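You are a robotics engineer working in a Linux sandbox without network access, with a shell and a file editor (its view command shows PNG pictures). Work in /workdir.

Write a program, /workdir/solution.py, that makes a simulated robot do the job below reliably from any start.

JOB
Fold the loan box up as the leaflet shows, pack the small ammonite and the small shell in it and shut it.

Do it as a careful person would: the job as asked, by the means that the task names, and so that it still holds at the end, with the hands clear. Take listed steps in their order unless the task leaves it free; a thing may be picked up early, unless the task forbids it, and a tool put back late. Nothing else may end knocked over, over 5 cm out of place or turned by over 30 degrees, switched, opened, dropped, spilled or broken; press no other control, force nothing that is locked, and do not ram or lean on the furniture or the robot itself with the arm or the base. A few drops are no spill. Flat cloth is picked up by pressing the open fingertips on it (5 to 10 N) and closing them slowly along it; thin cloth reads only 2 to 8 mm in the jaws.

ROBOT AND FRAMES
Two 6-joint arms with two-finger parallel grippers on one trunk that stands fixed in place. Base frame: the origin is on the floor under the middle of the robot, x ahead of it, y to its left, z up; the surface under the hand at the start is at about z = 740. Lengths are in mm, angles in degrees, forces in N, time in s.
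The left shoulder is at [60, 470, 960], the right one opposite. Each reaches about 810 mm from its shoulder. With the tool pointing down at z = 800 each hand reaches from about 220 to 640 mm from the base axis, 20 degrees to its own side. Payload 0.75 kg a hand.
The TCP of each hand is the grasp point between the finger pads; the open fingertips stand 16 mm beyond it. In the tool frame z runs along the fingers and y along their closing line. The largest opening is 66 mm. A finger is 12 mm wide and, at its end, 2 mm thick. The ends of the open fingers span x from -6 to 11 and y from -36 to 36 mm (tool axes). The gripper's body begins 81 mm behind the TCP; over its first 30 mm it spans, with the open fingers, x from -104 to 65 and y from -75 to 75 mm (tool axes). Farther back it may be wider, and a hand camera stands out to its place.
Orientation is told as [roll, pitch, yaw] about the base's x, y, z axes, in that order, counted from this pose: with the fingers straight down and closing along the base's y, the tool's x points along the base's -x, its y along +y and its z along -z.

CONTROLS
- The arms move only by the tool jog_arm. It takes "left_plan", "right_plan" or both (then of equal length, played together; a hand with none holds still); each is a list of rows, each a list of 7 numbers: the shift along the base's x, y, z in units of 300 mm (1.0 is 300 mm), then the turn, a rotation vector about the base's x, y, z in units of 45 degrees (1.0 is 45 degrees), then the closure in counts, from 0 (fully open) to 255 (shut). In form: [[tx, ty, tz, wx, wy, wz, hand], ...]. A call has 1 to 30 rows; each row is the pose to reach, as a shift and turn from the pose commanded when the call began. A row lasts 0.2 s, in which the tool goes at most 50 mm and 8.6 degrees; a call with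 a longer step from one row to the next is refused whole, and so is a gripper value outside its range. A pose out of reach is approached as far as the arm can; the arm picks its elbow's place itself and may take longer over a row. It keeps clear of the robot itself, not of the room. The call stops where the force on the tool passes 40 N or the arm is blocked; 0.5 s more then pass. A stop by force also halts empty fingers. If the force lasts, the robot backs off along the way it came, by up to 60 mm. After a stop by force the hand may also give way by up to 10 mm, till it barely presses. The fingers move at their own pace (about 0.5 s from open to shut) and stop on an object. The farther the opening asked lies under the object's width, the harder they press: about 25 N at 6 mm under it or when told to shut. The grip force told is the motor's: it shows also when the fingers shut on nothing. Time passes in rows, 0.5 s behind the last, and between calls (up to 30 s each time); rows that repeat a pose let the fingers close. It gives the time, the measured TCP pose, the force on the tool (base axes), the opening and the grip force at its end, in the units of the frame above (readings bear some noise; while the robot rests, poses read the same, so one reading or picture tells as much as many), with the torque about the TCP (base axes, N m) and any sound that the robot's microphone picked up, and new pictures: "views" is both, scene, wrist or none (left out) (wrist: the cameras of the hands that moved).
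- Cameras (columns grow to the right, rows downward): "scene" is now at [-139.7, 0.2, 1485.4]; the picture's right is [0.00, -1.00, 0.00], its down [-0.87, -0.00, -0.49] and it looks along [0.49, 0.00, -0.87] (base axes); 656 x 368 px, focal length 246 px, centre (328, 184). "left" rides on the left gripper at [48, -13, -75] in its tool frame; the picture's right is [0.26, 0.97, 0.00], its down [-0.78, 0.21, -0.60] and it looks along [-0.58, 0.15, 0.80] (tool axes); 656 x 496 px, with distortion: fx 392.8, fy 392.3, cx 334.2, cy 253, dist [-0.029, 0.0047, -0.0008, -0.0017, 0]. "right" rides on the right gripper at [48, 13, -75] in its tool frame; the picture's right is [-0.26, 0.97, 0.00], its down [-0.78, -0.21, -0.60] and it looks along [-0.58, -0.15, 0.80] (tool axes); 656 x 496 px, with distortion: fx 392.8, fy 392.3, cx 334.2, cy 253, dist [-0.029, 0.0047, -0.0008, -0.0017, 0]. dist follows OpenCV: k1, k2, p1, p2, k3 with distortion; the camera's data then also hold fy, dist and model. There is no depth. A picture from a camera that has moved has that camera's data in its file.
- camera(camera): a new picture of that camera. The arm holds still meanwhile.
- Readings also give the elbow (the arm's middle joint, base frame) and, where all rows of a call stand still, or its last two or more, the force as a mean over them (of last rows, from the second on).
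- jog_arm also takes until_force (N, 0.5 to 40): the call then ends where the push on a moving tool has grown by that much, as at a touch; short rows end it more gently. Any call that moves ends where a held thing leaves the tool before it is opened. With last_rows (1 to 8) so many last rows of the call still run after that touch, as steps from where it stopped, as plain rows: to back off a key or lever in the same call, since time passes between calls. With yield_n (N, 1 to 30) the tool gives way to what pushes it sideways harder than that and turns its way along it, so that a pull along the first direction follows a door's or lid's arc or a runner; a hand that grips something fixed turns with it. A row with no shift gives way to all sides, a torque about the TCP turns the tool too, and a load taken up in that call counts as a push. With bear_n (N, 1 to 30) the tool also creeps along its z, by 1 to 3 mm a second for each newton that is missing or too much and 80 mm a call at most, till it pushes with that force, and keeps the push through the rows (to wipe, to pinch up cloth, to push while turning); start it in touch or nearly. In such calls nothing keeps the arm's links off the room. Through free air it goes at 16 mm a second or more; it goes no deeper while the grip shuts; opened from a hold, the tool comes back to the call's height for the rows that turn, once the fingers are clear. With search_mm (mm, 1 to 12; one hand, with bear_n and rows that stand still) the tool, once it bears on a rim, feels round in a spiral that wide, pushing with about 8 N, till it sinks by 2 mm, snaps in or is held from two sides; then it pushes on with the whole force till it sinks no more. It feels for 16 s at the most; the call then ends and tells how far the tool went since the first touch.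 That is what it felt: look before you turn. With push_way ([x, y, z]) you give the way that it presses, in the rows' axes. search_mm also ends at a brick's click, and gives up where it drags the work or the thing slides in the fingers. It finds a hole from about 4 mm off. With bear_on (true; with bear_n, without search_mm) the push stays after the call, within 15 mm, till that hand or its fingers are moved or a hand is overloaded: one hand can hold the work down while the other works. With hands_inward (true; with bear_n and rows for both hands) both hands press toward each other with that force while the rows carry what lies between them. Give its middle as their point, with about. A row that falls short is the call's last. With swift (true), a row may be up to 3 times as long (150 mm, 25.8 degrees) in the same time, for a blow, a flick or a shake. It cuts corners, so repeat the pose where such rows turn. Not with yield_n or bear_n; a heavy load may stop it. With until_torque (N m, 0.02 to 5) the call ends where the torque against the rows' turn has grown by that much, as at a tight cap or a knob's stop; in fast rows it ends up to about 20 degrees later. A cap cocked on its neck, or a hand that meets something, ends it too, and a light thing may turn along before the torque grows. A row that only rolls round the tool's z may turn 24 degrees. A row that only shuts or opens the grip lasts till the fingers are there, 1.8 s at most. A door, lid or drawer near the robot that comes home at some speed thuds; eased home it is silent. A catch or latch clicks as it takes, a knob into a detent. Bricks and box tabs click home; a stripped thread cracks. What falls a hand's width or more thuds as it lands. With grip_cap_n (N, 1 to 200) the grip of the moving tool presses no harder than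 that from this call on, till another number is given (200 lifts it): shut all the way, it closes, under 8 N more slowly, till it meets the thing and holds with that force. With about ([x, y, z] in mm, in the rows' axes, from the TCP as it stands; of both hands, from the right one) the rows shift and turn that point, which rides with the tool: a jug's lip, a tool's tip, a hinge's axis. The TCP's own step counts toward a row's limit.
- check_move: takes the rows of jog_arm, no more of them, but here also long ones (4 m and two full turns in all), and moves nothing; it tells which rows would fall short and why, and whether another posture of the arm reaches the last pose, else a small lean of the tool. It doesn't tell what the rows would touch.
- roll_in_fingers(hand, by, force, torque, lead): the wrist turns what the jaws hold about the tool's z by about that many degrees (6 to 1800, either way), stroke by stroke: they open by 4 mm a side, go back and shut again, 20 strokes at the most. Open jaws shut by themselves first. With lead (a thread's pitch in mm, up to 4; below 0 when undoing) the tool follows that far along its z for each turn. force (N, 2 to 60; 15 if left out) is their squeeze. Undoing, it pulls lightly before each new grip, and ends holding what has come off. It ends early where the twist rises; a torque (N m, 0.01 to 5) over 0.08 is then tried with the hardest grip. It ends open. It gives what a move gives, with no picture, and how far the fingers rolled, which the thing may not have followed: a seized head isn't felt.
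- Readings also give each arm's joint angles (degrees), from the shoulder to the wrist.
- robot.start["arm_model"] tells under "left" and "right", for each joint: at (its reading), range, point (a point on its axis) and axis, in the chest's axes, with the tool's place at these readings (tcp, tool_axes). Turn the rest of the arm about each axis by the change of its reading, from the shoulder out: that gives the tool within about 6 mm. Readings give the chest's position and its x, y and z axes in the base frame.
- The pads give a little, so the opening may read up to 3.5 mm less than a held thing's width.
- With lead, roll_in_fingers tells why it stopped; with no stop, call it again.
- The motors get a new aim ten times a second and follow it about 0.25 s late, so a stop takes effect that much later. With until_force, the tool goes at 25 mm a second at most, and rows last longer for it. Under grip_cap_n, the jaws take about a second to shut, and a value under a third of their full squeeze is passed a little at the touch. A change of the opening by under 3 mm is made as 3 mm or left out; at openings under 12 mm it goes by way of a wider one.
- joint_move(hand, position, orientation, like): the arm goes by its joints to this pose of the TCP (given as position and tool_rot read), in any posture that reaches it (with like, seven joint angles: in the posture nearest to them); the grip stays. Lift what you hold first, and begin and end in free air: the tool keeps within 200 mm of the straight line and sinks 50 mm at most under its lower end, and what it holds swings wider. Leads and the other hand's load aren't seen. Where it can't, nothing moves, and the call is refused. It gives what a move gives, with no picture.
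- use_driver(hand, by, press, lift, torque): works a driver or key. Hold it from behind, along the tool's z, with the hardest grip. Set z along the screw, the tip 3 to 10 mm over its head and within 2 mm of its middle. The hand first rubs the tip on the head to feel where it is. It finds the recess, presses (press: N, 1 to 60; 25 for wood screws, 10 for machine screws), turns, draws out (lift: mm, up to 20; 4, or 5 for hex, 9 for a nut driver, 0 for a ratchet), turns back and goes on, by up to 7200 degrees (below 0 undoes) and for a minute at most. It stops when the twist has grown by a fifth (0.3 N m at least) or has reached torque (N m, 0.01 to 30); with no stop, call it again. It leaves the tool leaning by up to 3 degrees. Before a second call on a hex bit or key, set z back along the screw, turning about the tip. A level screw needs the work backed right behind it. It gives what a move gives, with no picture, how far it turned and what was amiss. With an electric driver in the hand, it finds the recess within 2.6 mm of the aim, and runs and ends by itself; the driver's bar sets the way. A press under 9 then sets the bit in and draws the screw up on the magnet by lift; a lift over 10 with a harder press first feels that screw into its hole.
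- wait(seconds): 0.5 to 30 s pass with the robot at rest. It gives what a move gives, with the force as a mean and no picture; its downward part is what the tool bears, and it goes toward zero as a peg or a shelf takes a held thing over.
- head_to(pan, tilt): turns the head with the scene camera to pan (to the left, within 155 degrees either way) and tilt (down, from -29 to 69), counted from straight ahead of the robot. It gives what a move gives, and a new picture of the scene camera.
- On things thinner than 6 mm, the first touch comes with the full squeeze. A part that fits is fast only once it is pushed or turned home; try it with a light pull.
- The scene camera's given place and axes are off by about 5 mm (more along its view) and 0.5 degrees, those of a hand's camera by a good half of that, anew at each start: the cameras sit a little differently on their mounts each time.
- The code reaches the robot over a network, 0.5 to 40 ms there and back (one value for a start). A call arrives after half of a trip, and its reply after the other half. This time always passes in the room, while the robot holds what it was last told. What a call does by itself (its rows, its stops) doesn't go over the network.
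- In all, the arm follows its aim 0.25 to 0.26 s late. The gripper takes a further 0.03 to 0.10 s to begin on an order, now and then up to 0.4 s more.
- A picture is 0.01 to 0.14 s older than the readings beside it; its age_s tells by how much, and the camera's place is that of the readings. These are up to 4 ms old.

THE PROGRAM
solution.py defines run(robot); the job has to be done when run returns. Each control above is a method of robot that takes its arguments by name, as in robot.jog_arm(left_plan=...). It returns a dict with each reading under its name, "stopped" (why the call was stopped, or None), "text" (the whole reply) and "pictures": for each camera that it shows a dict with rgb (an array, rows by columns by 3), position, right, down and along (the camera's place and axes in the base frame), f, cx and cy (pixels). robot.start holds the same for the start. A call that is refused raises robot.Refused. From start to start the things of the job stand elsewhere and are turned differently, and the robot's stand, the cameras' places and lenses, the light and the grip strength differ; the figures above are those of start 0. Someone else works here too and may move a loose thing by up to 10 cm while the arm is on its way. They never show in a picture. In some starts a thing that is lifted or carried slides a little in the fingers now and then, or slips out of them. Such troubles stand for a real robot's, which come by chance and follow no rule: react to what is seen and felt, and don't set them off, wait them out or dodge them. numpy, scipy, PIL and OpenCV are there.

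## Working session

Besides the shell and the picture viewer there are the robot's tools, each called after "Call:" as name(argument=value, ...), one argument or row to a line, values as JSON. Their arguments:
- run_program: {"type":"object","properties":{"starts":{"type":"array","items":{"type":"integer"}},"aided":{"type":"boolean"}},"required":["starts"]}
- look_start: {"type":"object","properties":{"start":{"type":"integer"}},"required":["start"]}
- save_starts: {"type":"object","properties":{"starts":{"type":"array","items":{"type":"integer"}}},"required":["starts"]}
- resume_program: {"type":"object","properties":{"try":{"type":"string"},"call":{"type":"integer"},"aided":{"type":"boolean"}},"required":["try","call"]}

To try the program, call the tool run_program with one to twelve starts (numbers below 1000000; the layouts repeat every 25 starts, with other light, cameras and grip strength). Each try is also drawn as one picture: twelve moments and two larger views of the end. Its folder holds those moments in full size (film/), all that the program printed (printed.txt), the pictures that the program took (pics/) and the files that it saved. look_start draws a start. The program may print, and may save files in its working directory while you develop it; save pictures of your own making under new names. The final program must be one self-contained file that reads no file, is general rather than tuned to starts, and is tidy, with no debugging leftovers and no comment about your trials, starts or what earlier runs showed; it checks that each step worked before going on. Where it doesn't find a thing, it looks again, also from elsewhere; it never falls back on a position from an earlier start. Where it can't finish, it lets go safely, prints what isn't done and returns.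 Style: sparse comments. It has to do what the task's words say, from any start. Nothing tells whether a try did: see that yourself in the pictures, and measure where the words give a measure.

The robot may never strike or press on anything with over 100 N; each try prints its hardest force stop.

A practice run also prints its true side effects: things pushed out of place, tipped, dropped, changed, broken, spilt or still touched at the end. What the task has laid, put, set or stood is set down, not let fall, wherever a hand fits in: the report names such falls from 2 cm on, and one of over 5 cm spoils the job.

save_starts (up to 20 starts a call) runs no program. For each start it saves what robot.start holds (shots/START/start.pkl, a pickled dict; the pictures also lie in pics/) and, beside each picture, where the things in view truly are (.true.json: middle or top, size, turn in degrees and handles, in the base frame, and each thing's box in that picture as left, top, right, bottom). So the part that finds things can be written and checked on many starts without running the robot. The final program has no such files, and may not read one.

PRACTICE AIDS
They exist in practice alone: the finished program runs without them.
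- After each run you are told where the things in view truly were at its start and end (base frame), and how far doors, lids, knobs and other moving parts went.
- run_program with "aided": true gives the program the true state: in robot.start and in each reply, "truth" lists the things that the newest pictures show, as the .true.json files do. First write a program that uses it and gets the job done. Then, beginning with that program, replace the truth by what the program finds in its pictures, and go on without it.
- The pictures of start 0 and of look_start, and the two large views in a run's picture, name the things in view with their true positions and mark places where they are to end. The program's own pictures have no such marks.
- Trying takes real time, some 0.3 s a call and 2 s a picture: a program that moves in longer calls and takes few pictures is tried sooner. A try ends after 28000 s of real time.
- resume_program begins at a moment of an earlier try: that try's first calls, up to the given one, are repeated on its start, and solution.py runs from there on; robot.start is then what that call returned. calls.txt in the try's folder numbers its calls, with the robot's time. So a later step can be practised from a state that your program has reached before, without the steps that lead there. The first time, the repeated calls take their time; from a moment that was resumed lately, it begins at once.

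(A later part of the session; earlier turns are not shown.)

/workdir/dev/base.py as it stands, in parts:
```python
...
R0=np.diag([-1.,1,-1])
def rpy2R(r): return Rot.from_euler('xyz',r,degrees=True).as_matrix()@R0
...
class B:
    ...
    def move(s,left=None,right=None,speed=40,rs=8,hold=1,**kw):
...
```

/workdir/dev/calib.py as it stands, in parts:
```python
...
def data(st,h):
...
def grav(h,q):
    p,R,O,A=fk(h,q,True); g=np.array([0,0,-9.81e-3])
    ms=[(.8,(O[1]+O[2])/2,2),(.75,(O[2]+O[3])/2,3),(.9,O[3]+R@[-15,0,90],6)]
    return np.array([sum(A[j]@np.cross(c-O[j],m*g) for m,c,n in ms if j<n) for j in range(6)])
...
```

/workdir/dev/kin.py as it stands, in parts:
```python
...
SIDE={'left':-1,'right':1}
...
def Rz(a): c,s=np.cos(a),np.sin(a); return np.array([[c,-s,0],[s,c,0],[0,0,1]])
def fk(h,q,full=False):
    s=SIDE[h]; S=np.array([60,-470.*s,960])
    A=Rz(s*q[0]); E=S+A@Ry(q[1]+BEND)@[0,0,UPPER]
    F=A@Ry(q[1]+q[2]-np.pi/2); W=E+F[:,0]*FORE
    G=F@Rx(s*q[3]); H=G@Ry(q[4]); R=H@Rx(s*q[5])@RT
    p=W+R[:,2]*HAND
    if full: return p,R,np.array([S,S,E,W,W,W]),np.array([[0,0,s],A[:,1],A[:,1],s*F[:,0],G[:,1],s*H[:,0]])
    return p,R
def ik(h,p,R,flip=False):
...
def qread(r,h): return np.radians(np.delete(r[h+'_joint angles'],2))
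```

```bash
cd /workdir; cat > dev/t.py <<'EOF'
from calib import *
for st in(1,8):
    for h in SIDE:
        D=data(st,h)
        e=np.degrees([d['q']-d['qc'] for d in D]); dq=np.degrees([d['dq'] for d in D]); g=np.array([grav(h,d['q']) for d in D])
        print(st,h)
        for j in range(6):
            m=abs(dq[:,j])>3; A=np.c_[np.sign(dq[m,j]),np.ones(m.sum())]; x=np.linalg.lstsq(A,e[m,j],rcond=None)[0]
            print('  ',j,x,(e[m,j]-A@x).std().round(2),end=';')
        print()
        if st==1 and h=='right':
            for a,b,d in zip(e,dq,D): print(a,b.round(),(fk(h,d['q'])[0]-fk(h,d['qc'])[0]).round(1),d['tq'])
EOF
python3 dev/t.py | cut -c1-230
```

```text
1 left
   0 [-0.26 -0.25] 0.33;   1 [-0.59  0.79] 0.89;   2 [-0.37  0.38] 1.57;   3 [-0.24  0.7 ] 1.2;   4 [0.02 1.04] 1.55;   5 [-0.03 -0.44] 1.0;
1 right
   0 [-0.09 -0.39] 0.49;   1 [-0.8  -0.11] 0.6;   2 [-0.21 -0.23] 0.95;   3 [-0.33  0.64] 0.96;   4 [0.08 1.11] 1.3;   5 [ 0.01 -0.44] 1.11;
[ 0.04 -1.83  0.75  0.14 -0.87  0.71] [ 13.  28.  12.  78. -51. -17.] [ 0.5 -2.4  7.6] [-0.3  0.   1.6]
[-1.04 -0.95  0.84  1.57  0.8  -0.91] [ 14.   5. -20. -56.  22. -21.] [-1.7 -5.   3.6] [-1.5 -1.2  0.3]
[-0.77 -0.01  0.19  0.62  1.59  0.17] [-32.  -5.   2.   8.  26. -29.] [-3.9 -2.4  2.1] [-1.3  0.6 -1.2]
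[-1.21 -0.59 -0.    1.62  1.58 -1.84] [ 35.  -1.  -9. -27. -12.  26.] [-1.4 -5.4  3.8] [-0.9 -1.5 -0.1]
[ 0.34 -1.18  0.6  -0.19 -0.24 -0.01] [-10.  13.  -6.  26.  -6.  55.] [-2.8  0.3  5.6] [ 0.6 -0.1  0.7]
[-0.78  0.04 -1.39  1.15  2.95 -0.6 ] [   8.   11.   -9.  -23.   -1. -102.] [ 0.7 -2.5  6.1] [ 0.1 -0.7  0.3]
[ 0.07 -0.22  0.36 -1.21  0.41  0.24] [  9.  11. -42.  -2.  28. 175.] [ 1.3 -4.2 -0.4] [-3.4 -3.9 -1. ]
[ 0.21  1.33 -0.83 -1.14  1.34  0.38] [  0. -12.  23.  -3. -16.  16.] [ 0.5 -2.  -8.4] [3.9 3.1 0.5]
[-0.43 -0.81  0.18  1.92  0.86 -1.42] [  -1.   -1.   23.   -2.  -22. -139.] [-2.4 -1.1  5.3] [-0.2 -0.8  1.2]
[-0.21 -0.06 -0.06  0.51  0.87 -0.73] [-20. -24.  25.  36.   3.   3.] [-1.9 -0.1  1.3] [ 1.4  1.2 -0.3]
[ 0.25 -1.49  1.26 -1.8  -0.11  1.84] [ 13.   7.   3. -26. -28.  79.] [-3.7 -4.6  4. ] [-1.1 -1.6  0.4]
[-1.13  0.47 -1.14  2.53  2.44 -2.7 ] [  -6.   -3.   -1.  -13.   19. -119.] [-0.1 -2.5  0.6] [ 1.3  1.5 -0.8]
[-0.15 -1.36  0.16  0.66  1.04 -0.97] [-3.  3. -1. 25.  1. 47.] [-2.   0.4  8.2] [ 0.4 -0.1  1.3]
[-0.41  1.34 -0.99  0.87  2.91 -0.07] [-17.  -9.  -6.  -7.  24. -77.] [-4.6 -0.2 -2.1] [ 0.3  0.4 -2.1]
[-0.93 -0.06 -0.71  2.31  3.05 -2.69] [ 28.  17.  -4.  -8. -27.  11.] [-2.5 -4.2  2.1] [-0.9 -1.7  0.6]
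[-0.4   1.06 -0.46  1.71  2.51 -2.12] [-1. -3. -8. -3. 14.  3.] [-6.2 -3.6 -6.5] [-0.7  0.7 -1.6]
[-0.02 -1.28  0.91 -0.07 -0.57 -0.22] [  2.   7.   0.  22. -14. 104.] [-0.2 -1.8  6. ] [0.5 0.  0.9]
[-0.2  -1.59  1.82  0.59 -0.27  0.45] [-22.   0.  -2.  10.  28. -31.] [-5.6 -3.1  4.6] [-1.8 -0.6  1. ]
[-0.69  0.33 -0.37  1.19  0.68 -1.38] [ 21. -12.   2. -36.  -1.   8.] [ 0.4 -0.9 -0.4] [ 1.8  2.4 -0.3]
[ 0.13  1.46 -2.23  0.34  3.36  0.28] [ -18.  -11.   10.    5.   -4. -110.] [-1.   2.3  1.6] [2.  1.8 0.3]
[-0.89 -0.56 -0.29  0.2   1.87 -0.35] [  2.  24.  -3.  39. -11.  40.] [ 1.2 -2.7  6.8] [0.4 0.  2.3]
[ 0.03 -1.13  1.61 -0.76 -0.51  0.27] [ 21.   9. -26. -45.  10. 143.] [-1.5 -5.6  1.9] [-2.3 -3.1  0.2]
8 left
   0 [ 0.04 -0.18] 0.23;   1 [-0.76  0.68] 1.13;   2 [-0.28  0.85] 1.87;   3 [-0.13  0.5 ] 1.05;   4 [-0.1  0.4] 1.51;   5 [-0.21 -0.46] 0.8;
8 right
   0 [-0.17 -0.35] 0.45;   1 [-0.73 -0.12] 0.67;   2 [-0.24 -0.43] 0.9;   3 [-0.53  0.74] 0.81;   4 [0.38 1.4 ] 1.04;   5 [ 0.19 -0.54] 1.16;
```

```bash
cd /workdir; cat > dev/exp.py <<'EOF'
def tiltR(az,tilt,yaw):
    az=np.radians(az); return Rot.from_rotvec(np.radians(tilt)*np.array([np.sin(az),-np.cos(az),0])).as_matrix()@Rz(np.radians(yaw))@R0
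def run(robot):
    b=B(robot); log=[]
    def rec(tag):
        r=dict(b.last); r['tag']=tag; r['cmd']=dict(b.cmd); log.append(r)
    rec('start')
    b.move(left=([340,90,900],tiltR(-90,60,-90)),right=([350,-100,900],rpy2R([0,0,0])),views='both'); rec('p')
    b.move(left=([350,-10,880],tiltR(-90,55,-90)),right=([350,-130,880],rpy2R([0,0,0])),views='both'); rec('p')
    for yaw,g in((0,0),(0,255),(45,255),(90,255),(90,0),(135,0),(180,0),(90,0)):
        b.move(right=([350,-130,880],rpy2R([0,0,yaw]),g),hold=3); b.last.update(pictures=robot.camera(camera='left')['pictures']); rec('side')
    R=tiltR(90,25,90)
    b.move(left=([300,200,950],rpy2R([0,0,0]))); b.move(right=([400,-130,800],R,0),hold=3)
    p=np.array([400,-130,800.])
    for ax in(2,0,1):
        for d in[0,2,4,6,8,10,12,14,16,14,12,10,8,6,4,2,0,-2,-4,-2,0]:
            b.move(right=(p+np.eye(3)[ax]*d,R),hold=0); rec('ax%d'%ax)
        b.last=robot.wait(seconds=3); rec('wait')
    for z in list(range(770,725,-4))+list(range(730,775,4)):
        b.move(right=([400,-130,z],R),hold=0); rec('down')
        if z in(746,730): b.last.update(pictures=robot.camera(camera='right')['pictures']); rec('downpic')
    pickle.dump(log,open('log.pkl','wb'))
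EOF
cat dev/base.py dev/kin.py dev/exp.py > solution.py
```

```text
(no output)
```

Call:
run_program(
  starts=[1],
)

```text
start 1: the program ran to its end; ended at 102 s after 114 calls; force stops 1, the hardest at 44 N; side effects: none; picture: runs/005_start1/film.png
truly, at the start (base frame, mm): loan box middle [360.0, -92.0, 741.0], turned -170.0 degrees; small ammonite middle [420.0, 243.0, 751.0], turned -99.0 degrees; loan box inside top [360.0, -94.0, 743.0], turned -170.0 degrees; small shell middle [359.0, 117.0, 751.0], turned 174.0 degrees; loan box right side middle [255.0, -110.0, 741.0], turned to -0.0 degrees (shut 90.0, open 0.0); loan box back wall middle [376.0, -184.0, 741.0], turned to -0.0 degrees (shut 90.0, open 0.0); loan box front wall middle [343.0, 1.0, 741.0], turned to -0.0 degrees (shut 90.0, open 0.0); loan box right back ear middle [271.0, -202.0, 741.0], turned to 0.0 degrees (shut 90.0, open 0.0); loan box wall top middle [339.0, 28.0, 741.0], turned to -0.0 degrees (shut 90.0, open 0.0); loan box right front ear middle [239.0, -17.0, 741.0], turned to -0.0 degrees (shut 90.0, open 0.0); loan box left side middle [464.0, -73.0, 741.0], turned to -0.0 degrees (shut 90.0, open 0.0); loan box inner wall middle [334.0, 55.0, 741.0], turned to 0.0 degrees (shut 90.0, open 0.0); loan box left back ear middle [480.0, -165.0, 741.0], turned to 0.0 degrees (shut 90.0, open 0.0); loan box left front ear middle [448.0, 20.0, 741.0], turned to -0.0 degrees (shut 90.0, open 0.0); loan box lid middle [391.0, -271.0, 741.0], turned to 0.0 degrees (shut 90.0, open 0.0); loan box right lid wing middle [298.0, -291.0, 741.0], turned to 0.0 degrees (shut 90.0, open 0.0)
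truly, at the end (base frame, mm): loan box middle [365.0, -84.0, 742.0], turned -170.0 degrees; small ammonite middle [420.0, 243.0, 751.0], turned -99.0 degrees; loan box inside top [365.0, -86.0, 743.0], turned -170.0 degrees; small shell middle [359.0, 117.0, 751.0], turned 174.0 degrees; loan box back wall middle [381.0, -176.0, 742.0], turned to -0.0 degrees (shut 90.0, open 0.0); loan box left side middle [470.0, -66.0, 742.0], turned to 0.0 degrees (shut 90.0, open 0.0); loan box left back ear middle [485.0, -158.0, 742.0], turned to 0.1 degrees (shut 90.0, open 0.0); loan box right side middle [260.0, -102.0, 742.0], turned to 0.0 degrees (shut 90.0, open 0.0); loan box right back ear middle [277.0, -194.0, 742.0], turned to 0.1 degrees (shut 90.0, open 0.0); loan box lid middle [396.0, -263.0, 741.0], turned to 0.0 degrees (shut 90.0, open 0.0); loan box front wall middle [349.0, 9.0, 742.0], turned to 0.1 degrees (shut 90.0, open 0.0); loan box left lid wing middle [491.0, -250.0, 742.0], turned to 0.0 degrees (shut 90.0, open 0.0); loan box left front ear middle [453.0, 28.0, 742.0], turned to 0.0 degrees (shut 90.0, open 0.0); loan box wall top middle [344.0, 36.0, 742.0], turned to -0.0 degrees (shut 90.0, open 0.0); loan box right lid wing middle [303.0, -283.0, 742.0], turned to 0.0 degrees (shut 90.0, open 0.0); loan box right front ear middle [244.0, -9.0, 742.0], turned to 0.0 degrees (shut 90.0, open 0.0)
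truly, parts that move: loan box right side turns from 90 (shut) to 0 (open) degrees: -0 at the start, -0 to -0 on the way, 0 at the end; loan box back wall turns from 90 (shut) to 0 (open) degrees: -0 at the start, -0 to 0.1 on the way, -0 at the end; loan box front wall turns from 90 (shut) to 0 (open) degrees: -0 at the start, -0 to 0.1 on the way, 0.1 at the end; loan box right back ear turns from 90 (shut) to 0 (open) degrees: 0 at the start, 0 to 0.1 on the way, 0.1 at the end; loan box wall top turns from 90 (shut) to 0 (open) degrees: -0 at the start, -0 to -0 on the way, -0 at the end; loan box right front ear turns from 90 (shut) to 0 (open) degrees: -0 at the start, -0 to -0 on the way, 0 at the end; loan box left side turns from 90 (shut) to 0 (open) degrees: -0 at the start, -0 to -0 on the way, 0 at the end; loan box inner wall turns from 90 (shut) to 0 (open) degrees: 0 at the start, 0 to 0 on the way, 0 at the end
```

```bash
cd /workdir; cat > dev/t.py <<'EOF'
from calib import *
import glob
L=pickle.load(open(sorted(glob.glob('runs/*_start1'))[-1]+'/log.pkl','rb'))
for r in L:
    if r['tag'][:2] in('ax','wa','do'):
        print(r['tag'],r['cmd']['right'][0],r['right_position'],r['right_contact_force'],np.degrees(qread(r,'right')-ik('right',*r['cmd']['right'])).round(1),r['stopped'] or '')
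g=lambda im:(255*(im/255.)**0.6).astype(np.uint8)
ims=[g(r['pictures']['left']['rgb'][::-1,::-1,::-1]) for r in L if r['tag']=='side'][:6]
cv2.imwrite('m.png',np.vstack([np.hstack(ims[i*3:i*3+3]) for i in range(2)]))
EOF
python3 dev/t.py | sed 's/  */ /g'
```

```text
ax2 [ 400. -130. 800.] [397.4, -131.6, 806.0] [0.1, -0.6, 1.5] [-0.5 -0.5 -0.5 0.2 2.6 -0.3] 
ax2 [ 400. -130. 802.] [397.2, -131.6, 806.0] [-0.8, 0.7, 0.1] [-0.5 -0.2 -0.5 0.4 2.3 -0.5] 
ax2 [ 400. -130. 804.] [396.6, -132.1, 806.0] [-0.3, -0.1, -0.1] [-0.5 0. -0.4 0.5 2.3 -0.8] 
ax2 [ 400. -130. 806.] [395.9, -132.4, 805.8] [-0.1, -0.1, 0.2] [-0.5 0.3 -0.4 0.5 2.4 -1. ] 
ax2 [ 400. -130. 808.] [395.2, -133.0, 805.5] [0.6, -0.5, -0.9] [-0.5 0.5 -0.4 0.5 2.3 -1. ] 
ax2 [ 400. -130. 810.] [394.5, -133.5, 805.1] [0.4, -0.7, -0.7] [-0.5 0.8 -0.3 0.5 2.4 -0.9] 
ax2 [ 400. -130. 812.] [393.6, -134.2, 805.1] [0.9, 0.0, -1.8] [-0.5 1. -0.3 0.5 2.5 -1. ] 
ax2 [ 400. -130. 814.] [392.9, -134.6, 805.7] [0.4, 1.1, -2.1] [-0.5 1.2 -0.3 0.5 2.4 -0.9] 
ax2 [ 400. -130. 816.] [393.3, -134.4, 808.0] [0.8, 0.7, -1.8] [-0.5 1.1 -0.2 0.6 2.4 -1. ] 
ax2 [ 400. -130. 814.] [393.4, -134.5, 808.2] [0.2, 0.4, -0.2] [-0.5 0.8 -0.3 0.3 2.6 -0.7] 
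ax2 [ 400. -130. 812.] [393.8, -134.3, 808.3] [-0.5, 0.4, -0.2] [-0.5 0.5 -0.3 0.2 2.7 -0.5] 
ax2 [ 400. -130. 810.] [394.3, -133.8, 808.5] [0.0, 0.4, 0.6] [-0.5 0.3 -0.3 0.2 2.7 -0.2] 
ax2 [ 400. -130. 808.] [395.1, -133.4, 808.9] [-1.4, -0.7, 0.9] [-0.5 0. -0.4 0.1 2.7 -0. ] 
ax2 [ 400. -130. 806.] [396.1, -132.7, 808.9] [-0.6, -1.5, 0.9] [-0.5 -0.2 -0.4 0.1 2.7 0. ] 
ax2 [ 400. -130. 804.] [396.6, -132.3, 808.0] [-1.2, -0.3, 1.0] [-0.5 -0.3 -0.4 0.2 2.6 -0.1] 
ax2 [ 400. -130. 802.] [396.5, -132.2, 805.8] [-0.5, -2.0, 1.2] [-0.5 -0.2 -0.5 0. 2.6 -0. ] 
ax2 [ 400. -130. 800.] [396.6, -132.5, 804.4] [-1.7, -1.2, 1.0] [-0.5 -0.3 -0.5 -0.1 2.8 0.1] 
ax2 [ 400. -130. 798.] [396.7, -132.4, 802.3] [-0.1, 0.0, 1.4] [-0.5 -0.2 -0.5 0. 2.7 0.1] 
ax2 [ 400. -130. 796.] [397.3, -131.7, 800.9] [-0.3, 0.1, 0.3] [-0.5 -0.3 -0.6 0.1 2.6 -0. ] 
ax2 [ 400. -130. 798.] [397.2, -131.8, 800.4] [-1.3, -1.2, 0.5] [-0.5 -0. -0.5 0.3 2.4 -0.3] 
ax2 [ 400. -130. 800.] [396.4, -132.2, 800.1] [-0.9, 0.6, -0.7] [-0.5 0.3 -0.5 0.4 2.4 -0.6] 
wait [ 400. -130. 800.] [396.0, -132.5, 799.9] [-0.9, -0.8, -0.1] [-0.5 0.3 -0.5 0.3 2.5 -0.6] 
ax0 [ 400. -130. 800.] [396.0, -132.5, 799.9] [-0.4, 0.7, -0.2] [-0.5 0.3 -0.5 0.3 2.5 -0.6] 
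ax0 [ 402. -130. 800.] [395.9, -132.4, 799.9] [-2.1, -1.4, 0.4] [-0.4 0.1 -0.1 0.4 2.3 -0.6] 
ax0 [ 404. -130. 800.] [397.2, -131.3, 801.7] [-2.1, -1.1, 0.3] [-0.2 -0.1 -0.1 0.4 2.4 -0.6] 
ax0 [ 406. -130. 800.] [399.4, -130.9, 802.8] [-2.8, -1.3, 0.5] [-0.2 -0.2 -0. 0.3 2.4 -0.7] 
ax0 [ 408. -130. 800.] [401.1, -132.4, 802.9] [-1.5, -1.6, 0.2] [-0.2 -0.4 0.2 0.5 2.3 -0.7] 
ax0 [ 410. -130. 800.] [403.1, -131.5, 802.8] [-3.0, -1.6, 1.1] [-0.2 -0.4 0. 0.4 2.4 -0.8] 
ax0 [ 412. -130. 800.] [405.1, -131.5, 802.7] [-2.4, -2.0, 0.4] [-0.2 -0.3 -0. 0.4 2.4 -0.8] 
ax0 [ 414. -130. 800.] [407.3, -131.6, 802.1] [-1.8, -1.0, 0.7] [-0.2 -0.2 0. 0.5 2.3 -0.8] 
ax0 [ 416. -130. 800.] [410.3, -132.0, 802.4] [-1.9, -1.0, 1.2] [-0.4 -0.2 -0.1 0.4 2.5 -0.9] 
ax0 [ 414. -130. 800.] [410.4, -132.1, 802.4] [-0.9, -0.9, 1.3] [-0.5 0.1 -0.6 0.3 2.7 -0.8] 
ax0 [ 412. -130. 800.] [411.1, -132.0, 802.4] [0.1, -0.1, 0.7] [-0.7 0.3 -1. 0.1 2.6 -0.8] 
ax0 [ 410. -130. 800.] [410.6, -132.8, 801.2] [1.3, 0.2, -0.3] [-0.8 0.5 -1.2 0.1 2.7 -0.8] 
ax0 [ 408. -130. 800.] [408.1, -133.5, 799.5] [0.8, 1.6, -1.3] [-0.9 0.7 -1.2 -0. 2.8 -0.7] 
ax0 [ 406. -130. 800.] [404.7, -134.0, 796.7] [2.0, 0.2, -1.2] [-0.9 1. -1. 0. 2.8 -0.7] 
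ax0 [ 404. -130. 800.] [401.7, -134.8, 794.5] [2.4, 1.5, -1.1] [-0.8 1.2 -1. 0.1 2.6 -0.6] 
ax0 [ 402. -130. 800.] [399.9, -135.2, 793.8] [2.2, 2.0, -1.1] [-0.9 1.3 -0.9 0.2 2.6 -0.6] 
ax0 [ 400. -130. 800.] [397.8, -134.7, 793.8] [2.4, 1.7, -0.5] [-0.8 1.2 -0.9 0.1 2.6 -0.6] 
ax0 [ 398. -130. 800.] [395.9, -135.8, 793.7] [2.7, 1.8, -1.4] [-0.9 1.1 -0.8 0.2 2.6 -0.5] 
ax0 [ 396. -130. 800.] [393.7, -134.9, 794.2] [2.5, 1.5, -2.3] [-0.9 1.1 -0.8 0.2 2.6 -0.5] 
ax0 [ 398. -130. 800.] [393.5, -134.9, 794.2] [1.6, 0.9, -2.1] [-0.7 0.9 -0.4 0.3 2.4 -0.5] 
ax0 [ 400. -130. 800.] [393.4, -134.8, 794.3] [-0.2, 0.0, -0.5] [-0.5 0.7 -0. 0.4 2.3 -0.6] 
wait [ 400. -130. 800.] [393.4, -134.8, 794.3] [-0.4, -1.3, -0.9] [-0.5 0.7 -0. 0.4 2.3 -0.6] 
ax1 [ 400. -130. 800.] [393.4, -134.8, 794.3] [-0.3, -0.2, -1.5] [-0.5 0.7 -0. 0.4 2.3 -0.6] 
ax1 [ 400. -128. 800.] [395.4, -133.2, 796.2] [-0.6, -0.5, -0.7] [-0.7 0.5 -0.2 0.5 2.3 -0.9] 
ax1 [ 400. -126. 800.] [395.3, -131.3, 797.5] [-1.2, -1.6, 0.0] [-0.8 0.4 -0.1 0.4 2.4 -0.8] 
ax1 [ 400. -124. 800.] [396.2, -130.0, 798.4] [-1.1, -0.8, -0.3] [-0.9 0.2 0.1 0.6 2.4 -1. ] 
ax1 [ 400. -122. 800.] [396.4, -127.4, 799.8] [-1.7, -1.5, 0.0] [-0.8 0. -0. 0.4 2.3 -0.8] 
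ax1 [ 400. -120. 800.] [396.8, -125.7, 801.1] [-0.6, -2.7, -0.1] [-0.9 -0.1 0. 0.5 2.4 -0.9] 
ax1 [ 400. -118. 800.] [396.7, -123.3, 801.9] [-1.7, -1.9, 0.7] [-0.8 -0.3 0.1 0.5 2.3 -1. ] 
ax1 [ 400. -116. 800.] [395.9, -122.0, 802.3] [-2.1, -2.5, 1.1] [-0.8 -0.5 0.3 0.6 2.3 -1.1] 
ax1 [ 400. -114. 800.] [396.4, -120.3, 801.7] [-2.6, -1.3, 0.5] [-0.9 -0.3 0.3 0.6 2.2 -1.1] 
ax1 [ 400. -116. 800.] [396.1, -119.9, 801.8] [-0.2, -0.4, 0.3] [-0.6 -0.2 -0.1 0.5 2.3 -0.7] 
ax1 [ 400. -118. 800.] [396.1, -119.9, 801.8] [0.0, 0.4, 1.0] [-0.4 0. -0.4 0.3 2.3 -0.3] 
ax1 [ 400. -120. 800.] [396.1, -119.8, 801.8] [-0.4, 1.4, 0.3] [-0.2 0.2 -0.8 0.2 2.4 -0.1] 
ax1 [ 400. -122. 800.] [396.1, -122.8, 800.4] [0.3, 0.8, -0.8] [-0.3 0.3 -0.7 0.2 2.4 -0.2] 
ax1 [ 400. -124. 800.] [394.9, -125.4, 798.7] [1.7, 1.3, -0.9] [-0.3 0.5 -0.6 0.2 2.5 -0.2] 
ax1 [ 400. -126. 800.] [395.5, -126.7, 798.2] [2.0, 1.4, -0.5] [-0.3 0.7 -0.8 0.1 2.5 -0.1] 
ax1 [ 400. -128. 800.] [394.7, -128.7, 796.7] [0.7, 1.9, -1.0] [-0.1 0.8 -0.8 0.2 2.4 -0.1] 
ax1 [ 400. -130. 800.] [394.6, -131.3, 795.2] [2.3, 2.0, -1.3] [-0.2 1. -0.8 0.1 2.5 -0.2] 
ax1 [ 400. -132. 800.] [393.8, -133.7, 793.4] [3.1, 2.0, -0.8] [-0.2 1.2 -0.7 0.2 2.4 -0.2] 
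ax1 [ 400. -134. 800.] [394.1, -135.8, 794.0] [1.7, 1.7, -1.9] [-0.3 1.1 -0.7 0.1 2.4 -0.1] 
ax1 [ 400. -132. 800.] [394.0, -135.8, 794.0] [0.8, 1.1, -2.2] [-0.5 1. -0.4 0.3 2.4 -0.5] 
ax1 [ 400. -130. 800.] [394.0, -135.9, 793.9] [0.0, -0.6, -1.7] [-0.7 0.8 -0.1 0.4 2.4 -0.9] 
wait [ 400. -130. 800.] [394.0, -135.9, 793.9] [-0.2, -0.7, -2.5] [-0.7 0.8 -0.1 0.4 2.4 -0.8] 
down [ 400. -130. 770.] [397.0, -134.3, 775.0] [-1.1, 0.4, 1.6] [-0.7 -0.6 -0.2 -0.4 2.8 0.3] 
down [ 400. -130. 766.] [397.3, -134.0, 770.3] [-0.9, -1.8, 0.7] [-0.7 -0.4 -0.2 -0.3 2.6 0.3] 
down [ 400. -130. 762.] [397.0, -134.2, 765.6] [-2.1, -0.7, 1.3] [-0.7 -0.4 -0.2 -0.2 2.6 0.3] 
down [ 400. -130. 758.] [396.9, -134.2, 763.2] [-1.9, -2.0, 3.5] [-0.7 -0.6 -0.1 -0.3 2.7 0.3] 
down [ 400. -130. 754.] [397.5, -133.1, 762.8] [-2.9, -4.7, 10.1] [-0.7 -1. -0. -0.2 2.9 0.3] 
down [ 400. -130. 750.] [398.7, -131.8, 762.7] [-4.3, -6.6, 15.9] [-0.7 -1.4 -0.3 -0.3 3.3 0.5] 
down [ 400. -130. 746.] [399.4, -131.2, 762.6] [-4.8, -8.9, 22.0] [-0.8 -1.9 -0.2 -0.1 3.5 0.4] 
downpic [ 400. -130. 746.] [399.4, -131.2, 762.6] [-4.8, -8.9, 22.0] [-0.8 -1.9 -0.2 -0.1 3.5 0.4] 
down [ 400. -130. 742.] [400.4, -129.8, 762.8] [-5.4, -10.1, 25.7] [-0.9 -2.3 -0.3 -0.2 3.8 0.6] 
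down [ 400. -130. 738.] [401.0, -128.8, 762.9] [-9.3, -11.7, 30.6] [-0.9 -2.8 -0.3 -0. 4.2 0.7] 
down [ 400. -130. 734.] [402.3, -127.9, 763.1] [-9.3, -13.5, 33.9] [-1. -3.3 -0.3 -0.1 4.3 0.7] 
down [ 400. -130. 730.] [403.5, -125.8, 763.2] [-4.9, -4.5, 15.0] [-0.9 -3.7 -0.5 0. 4.5 0.8] stopped in row 1 (right hand): the force on the tool passed its limit at 44 N (the readings are from after the stop); the commanded pose is now the measured one
downpic [ 400. -130. 730.] [403.5, -125.8, 763.2] [-4.9, -4.5, 15.0] [-0.9 -3.7 -0.5 0. 4.5 0.8] stopped in row 1 (right hand): the force on the tool passed its limit at 44 N (the readings are from after the stop); the commanded pose is now the measured one
down [ 400. -130. 726.] [403.4, -125.7, 763.5] [-1.2, -1.9, 5.1] [-0.9 -4.3 -0.4 -0.6 5. 1.6] 
down [ 400. -130. 730.] [403.3, -125.7, 763.5] [0.5, 1.3, 3.9] [-0.9 -3.7 -0.5 -0.1 4.6 1.1] 
downpic [ 400. -130. 730.] [403.3, -125.7, 763.5] [0.5, 1.3, 3.9] [-0.9 -3.7 -0.5 -0.1 4.6 1.1] 
down [ 400. -130. 734.] [402.8, -127.0, 763.3] [1.1, 1.4, 1.1] [-0.9 -3.2 -0.6 -0.2 4.5 1.1] 
down [ 400. -130. 738.] [401.5, -127.9, 763.7] [0.7, 1.8, -1.9] [-0.9 -2.7 -0.7 -0.2 4.6 0.9] 
down [ 400. -130. 742.] [401.8, -127.8, 767.6] [2.1, 1.1, -1.9] [-0.9 -2.6 -0.8 -0.2 4.6 0.8] 
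down [ 400. -130. 746.] [402.0, -127.9, 771.9] [1.6, 0.8, -2.6] [-0.9 -2.6 -0.9 -0.2 4.7 1. ] 
downpic [ 400. -130. 746.] [402.0, -127.9, 771.9] [1.6, 0.8, -2.6] [-0.9 -2.6 -0.9 -0.2 4.7 1. ] 
down [ 400. -130. 750.] [401.7, -127.3, 776.4] [-0.1, 2.1, -1.6] [-0.9 -2.7 -1. -0.2 4.8 0.8] 
down [ 400. -130. 754.] [401.3, -127.7, 780.1] [0.8, -0.3, -2.4] [-0.9 -2.6 -1. -0.1 4.9 0.8] 
down [ 400. -130. 758.] [401.5, -127.8, 783.1] [0.9, 0.4, -2.6] [-0.9 -2.4 -1.1 -0.1 4.8 0.9] 
down [ 400. -130. 762.] [401.0, -128.2, 786.3] [0.6, 0.0, -2.2] [-0.9 -2.4 -1.2 -0.1 4.9 0.9] 
down [ 400. -130. 766.] [401.3, -128.0, 790.2] [0.9, 1.2, -2.6] [-0.9 -2.3 -1.2 0.1 4.8 0.7] 
down [ 400. -130. 770.] [400.6, -128.2, 794.5] [0.8, -0.3, -1.9] [-0.9 -2.3 -1.2 0. 5. 0.8] 
down [ 400. -130. 774.] [400.4, -128.6, 797.9] [0.6, 0.0, -2.4] [-0.9 -2.2 -1.2 0. 5.1 0.8] 
```

View /workdir/m.png

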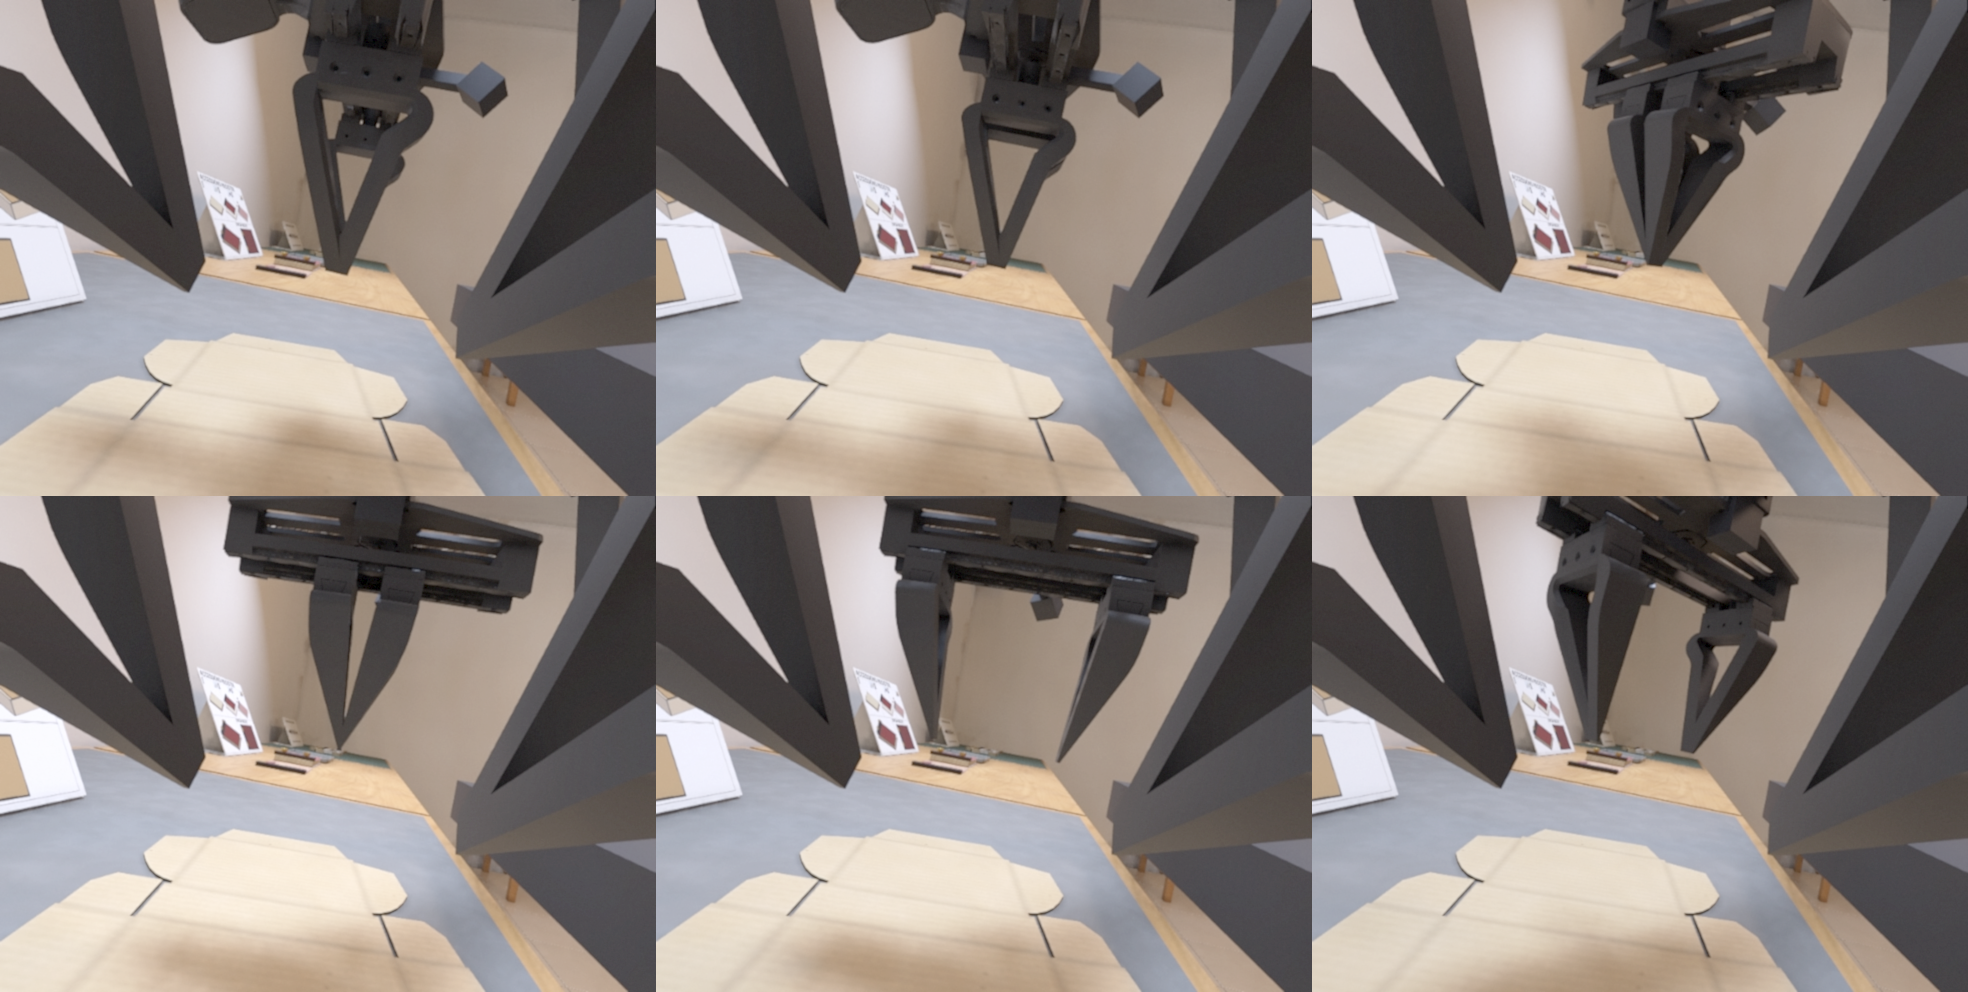

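```bash
cd /workdir; cat > dev/t.py <<'EOF'
from calib import *
for st in(1,8):
    L=pickle.load(open(f'runs/004_start{st}/log.pkl','rb'))
    for h in SIDE:
        print(st,h,L[0][h+'_tool_rot'],L[0][h+'_position'])
        D=[]
        for a,r in zip(L,L[1:]):
            if r['tag']!=h: continue
            p,R=r['cmd'][h]; p0,R0_=a['cmd'][h]
            if a['tag']!=h: continue
            w=Rot.from_matrix(R0_@R.T).as_rotvec(); qb=ik(h,p+(p0-p)*.2,Rot.from_rotvec(w*.2).as_matrix()@R)
            q=ik(h,np.array(r[h+'_position']),rpy2R(r[h+'_tool_rot'])); D.append((p,R,q,np.degrees(ik(h,p,R)-qb),grav(h,q)))
        for ug in(0,1,2):
            def res(x):
                o=[]
                for p,R,q,dq,g in D:
                    qc=ik(h,p+x[:3],R@Rot.from_rotvec(np.radians(x[3:6])).as_matrix())
                    if qc is None: qc=q
                    o.append((np.degrees(qc-q)-np.sign(dq)*(x[6:12]+(ug>1)*x[18:24]*abs(g))+(ug>0)*x[12:18]*g)*(abs(dq)>.8))
                return np.array(o)
            x=least_squares(lambda x:np.r_[res(x).ravel(),x*.01],np.zeros(24),loss='soft_l1',f_scale=.1).x
            print('  ',res(x).std(0),x[:6],x[6:12],x[12:18] if ug else '',x[18:] if ug>1 else '')
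L=pickle.load(open('runs/005_start1/log.pkl','rb')); h='right'
for r in [r for r in L if r['tag']=='down'][:10]:
    q=ik(h,np.array(r[h+'_position']),rpy2R(r[h+'_tool_rot'])); p,R,O,A=fk(h,q,True)
    tau=np.array([A[j]@(np.cross((p-O[j])/1000,r[h+'_contact_force'])+r[h+'_ft_torque']) for j in range(6)])
    print(tau,np.degrees(q-ik(h,*r['cmd'][h])))
EOF
python3 dev/t.py | sed 's/  */ /g'
```

```text
1 left [1.1, 0.9, -0.2] [324.3, 141.0, 1047.1]
 [0.1 0.79 0.52 0.17 0.24 0.2 ] [ 0.32 -0.31 5.76 1. -0.87 -0.11] [0.2 1.54 0.33 0.21 0.34 0.29] 
 [0.09 0.17 0.33 0.14 0.11 0.15] [-0.43 1.04 8.95 1.04 -0.92 -0.09] [0.2 0.87 0.43 0.12 0.1 0.3 ] [0. 0.19 0.01 0.76 1.24 1.71] 
 [0.09 0.17 0.32 0.14 0.11 0.14] [-0.43 0.98 8.98 1.04 -0.92 -0.09] [0.2 0.3 2.02 0.16 0.11 0.33] [-0. 0.19 0.03 0.77 1.18 1.56] [-0. 0.07 -0.41 -0.21 0.01 -1.24]
1 right [-1.0, 0.8, 0.4] [337.2, -101.4, 1016.1]
 [0.14 0.91 0.18 0.17 0.14 0.26] [-0.47 -0.38 9.96 -1.06 -0.91 -0.01] [ 0.29 -0.35 0.48 0.22 0.16 0.46] 
 [0.13 0.17 0.14 0.16 0.1 0.25] [-0.02 0.15 10.53 -1.14 -0.95 -0.03] [0.27 0.66 0.44 0.16 0.2 0.46] [ 0. 0.18 0.13 1.11 -0.19 0.87] 
 [0.14 0.15 0.14 0.15 0.1 0.21] [ 0.3 0.26 10.3 -1.16 -0.94 0.02] [ 0.27 0.22 0.44 -0. 0.23 0.55] [ 0. 0.17 0.14 0.99 -0.03 0.79] [-0. 0.08 -0. 1.03 -0.26 -3.9 ]
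8 left [1.0, 0.7, -0.1] [304.9, 180.7, 1072.0]
 [0.11 0.79 0.56 0.24 0.44 0.22] [-0.09 -0.22 5.16 0.89 -0.6 -0. ] [0.14 0.22 0.74 0.17 0.13 0.34] 
 [0.11 0.27 0.56 0.16 0.4 0.16] [-0.56 0.23 8.09 0.97 -0.66 0.1 ] [0.16 0.95 0.67 0.06 0.24 0.39] [ 0. 0.16 0.18 0.79 -0.7 1.41] 
 [0.11 0.27 0.57 0.14 0.39 0.15] [-0.55 0.05 8.2 0.98 -0.69 0.08] [ 0.16 -0.18 2.11 -0. 0.59 0.36] [ 0. 0.16 0.21 0.78 -0.01 0.7 ] [ 0. 0.13 -0.37 0.32 -2.04 1.03]
8 right [-0.9, 1.0, 0.3] [387.5, -150.8, 975.5]
 [0.19 0.35 0.3 0.17 0.26 0.29] [ 2.48 0.93 7.85 -0.78 -0.87 0.03] [0.14 0.35 0.48 0.26 0.17 0.22] 
 [0.18 0.16 0.19 0.19 0.15 0.28] [ 2.38 1.51 10.44 -0.81 -0.96 -0.1 ] [0.18 0.55 0.49 0.22 0.01 0.27] [ 0. 0.12 0.22 0.05 -0.24 -0.91] 
 [0.18 0.14 0.17 0.17 0.15 0.28] [ 2.12 1.33 10.51 -0.8 -0.96 -0.1 ] [ 0.19 0.13 1.19 0.37 -0.08 0.23] [ 0. 0.14 0.2 0.13 -0.41 -0.7 ] [-0. 0.08 -0.21 -0.78 0.73 1.7 ]
[ 0.51 -0.59 -0.1 0.14 0.25 0.01] [-0.74 -0.65 -0.02 -0.19 2.66 0.09]
[-0.32 0.07 0.6 -0.15 0.24 0.03] [-0.73 -0.5 -0.13 -0.2 2.64 0.26]
[ 0.49 -0.16 0.57 -0.02 0.46 -0.01] [-0.73 -0.45 -0.03 -0.11 2.52 0.15]
[-0.02 -0.97 0.39 -0.02 0.54 0.04] [-0.73 -0.67 -0.02 -0.35 2.73 0.33]
[-0.57 -3.49 -0.15 0.02 0.87 0.07] [-0.74 -1.13 0.08 -0.06 2.77 0.2 ]
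[-0.61 -5.57 -0.46 0.12 1.48 0.07] [-0.78 -1.49 -0.13 -0.15 3.15 0.34]
[-1.13 -7.87 -1.01 0.22 1.9 0.12] [-0.91 -1.95 -0.11 0.08 3.51 0.19]
[-1.29 -9.24 -1.29 0.32 2.23 0.17] [-0.9 -2.41 -0.2 -0.01 3.76 0.56]
[ -0.43 -10.62 -0.72 0.42 3.23 0.18] [-0.94 -2.87 -0.24 -0.06 4.14 0.75]
[ -1.03 -11.88 -1. 0.45 3.41 0.26] [-1.03 -3.35 -0.25 0.07 4.38 0.65]
```

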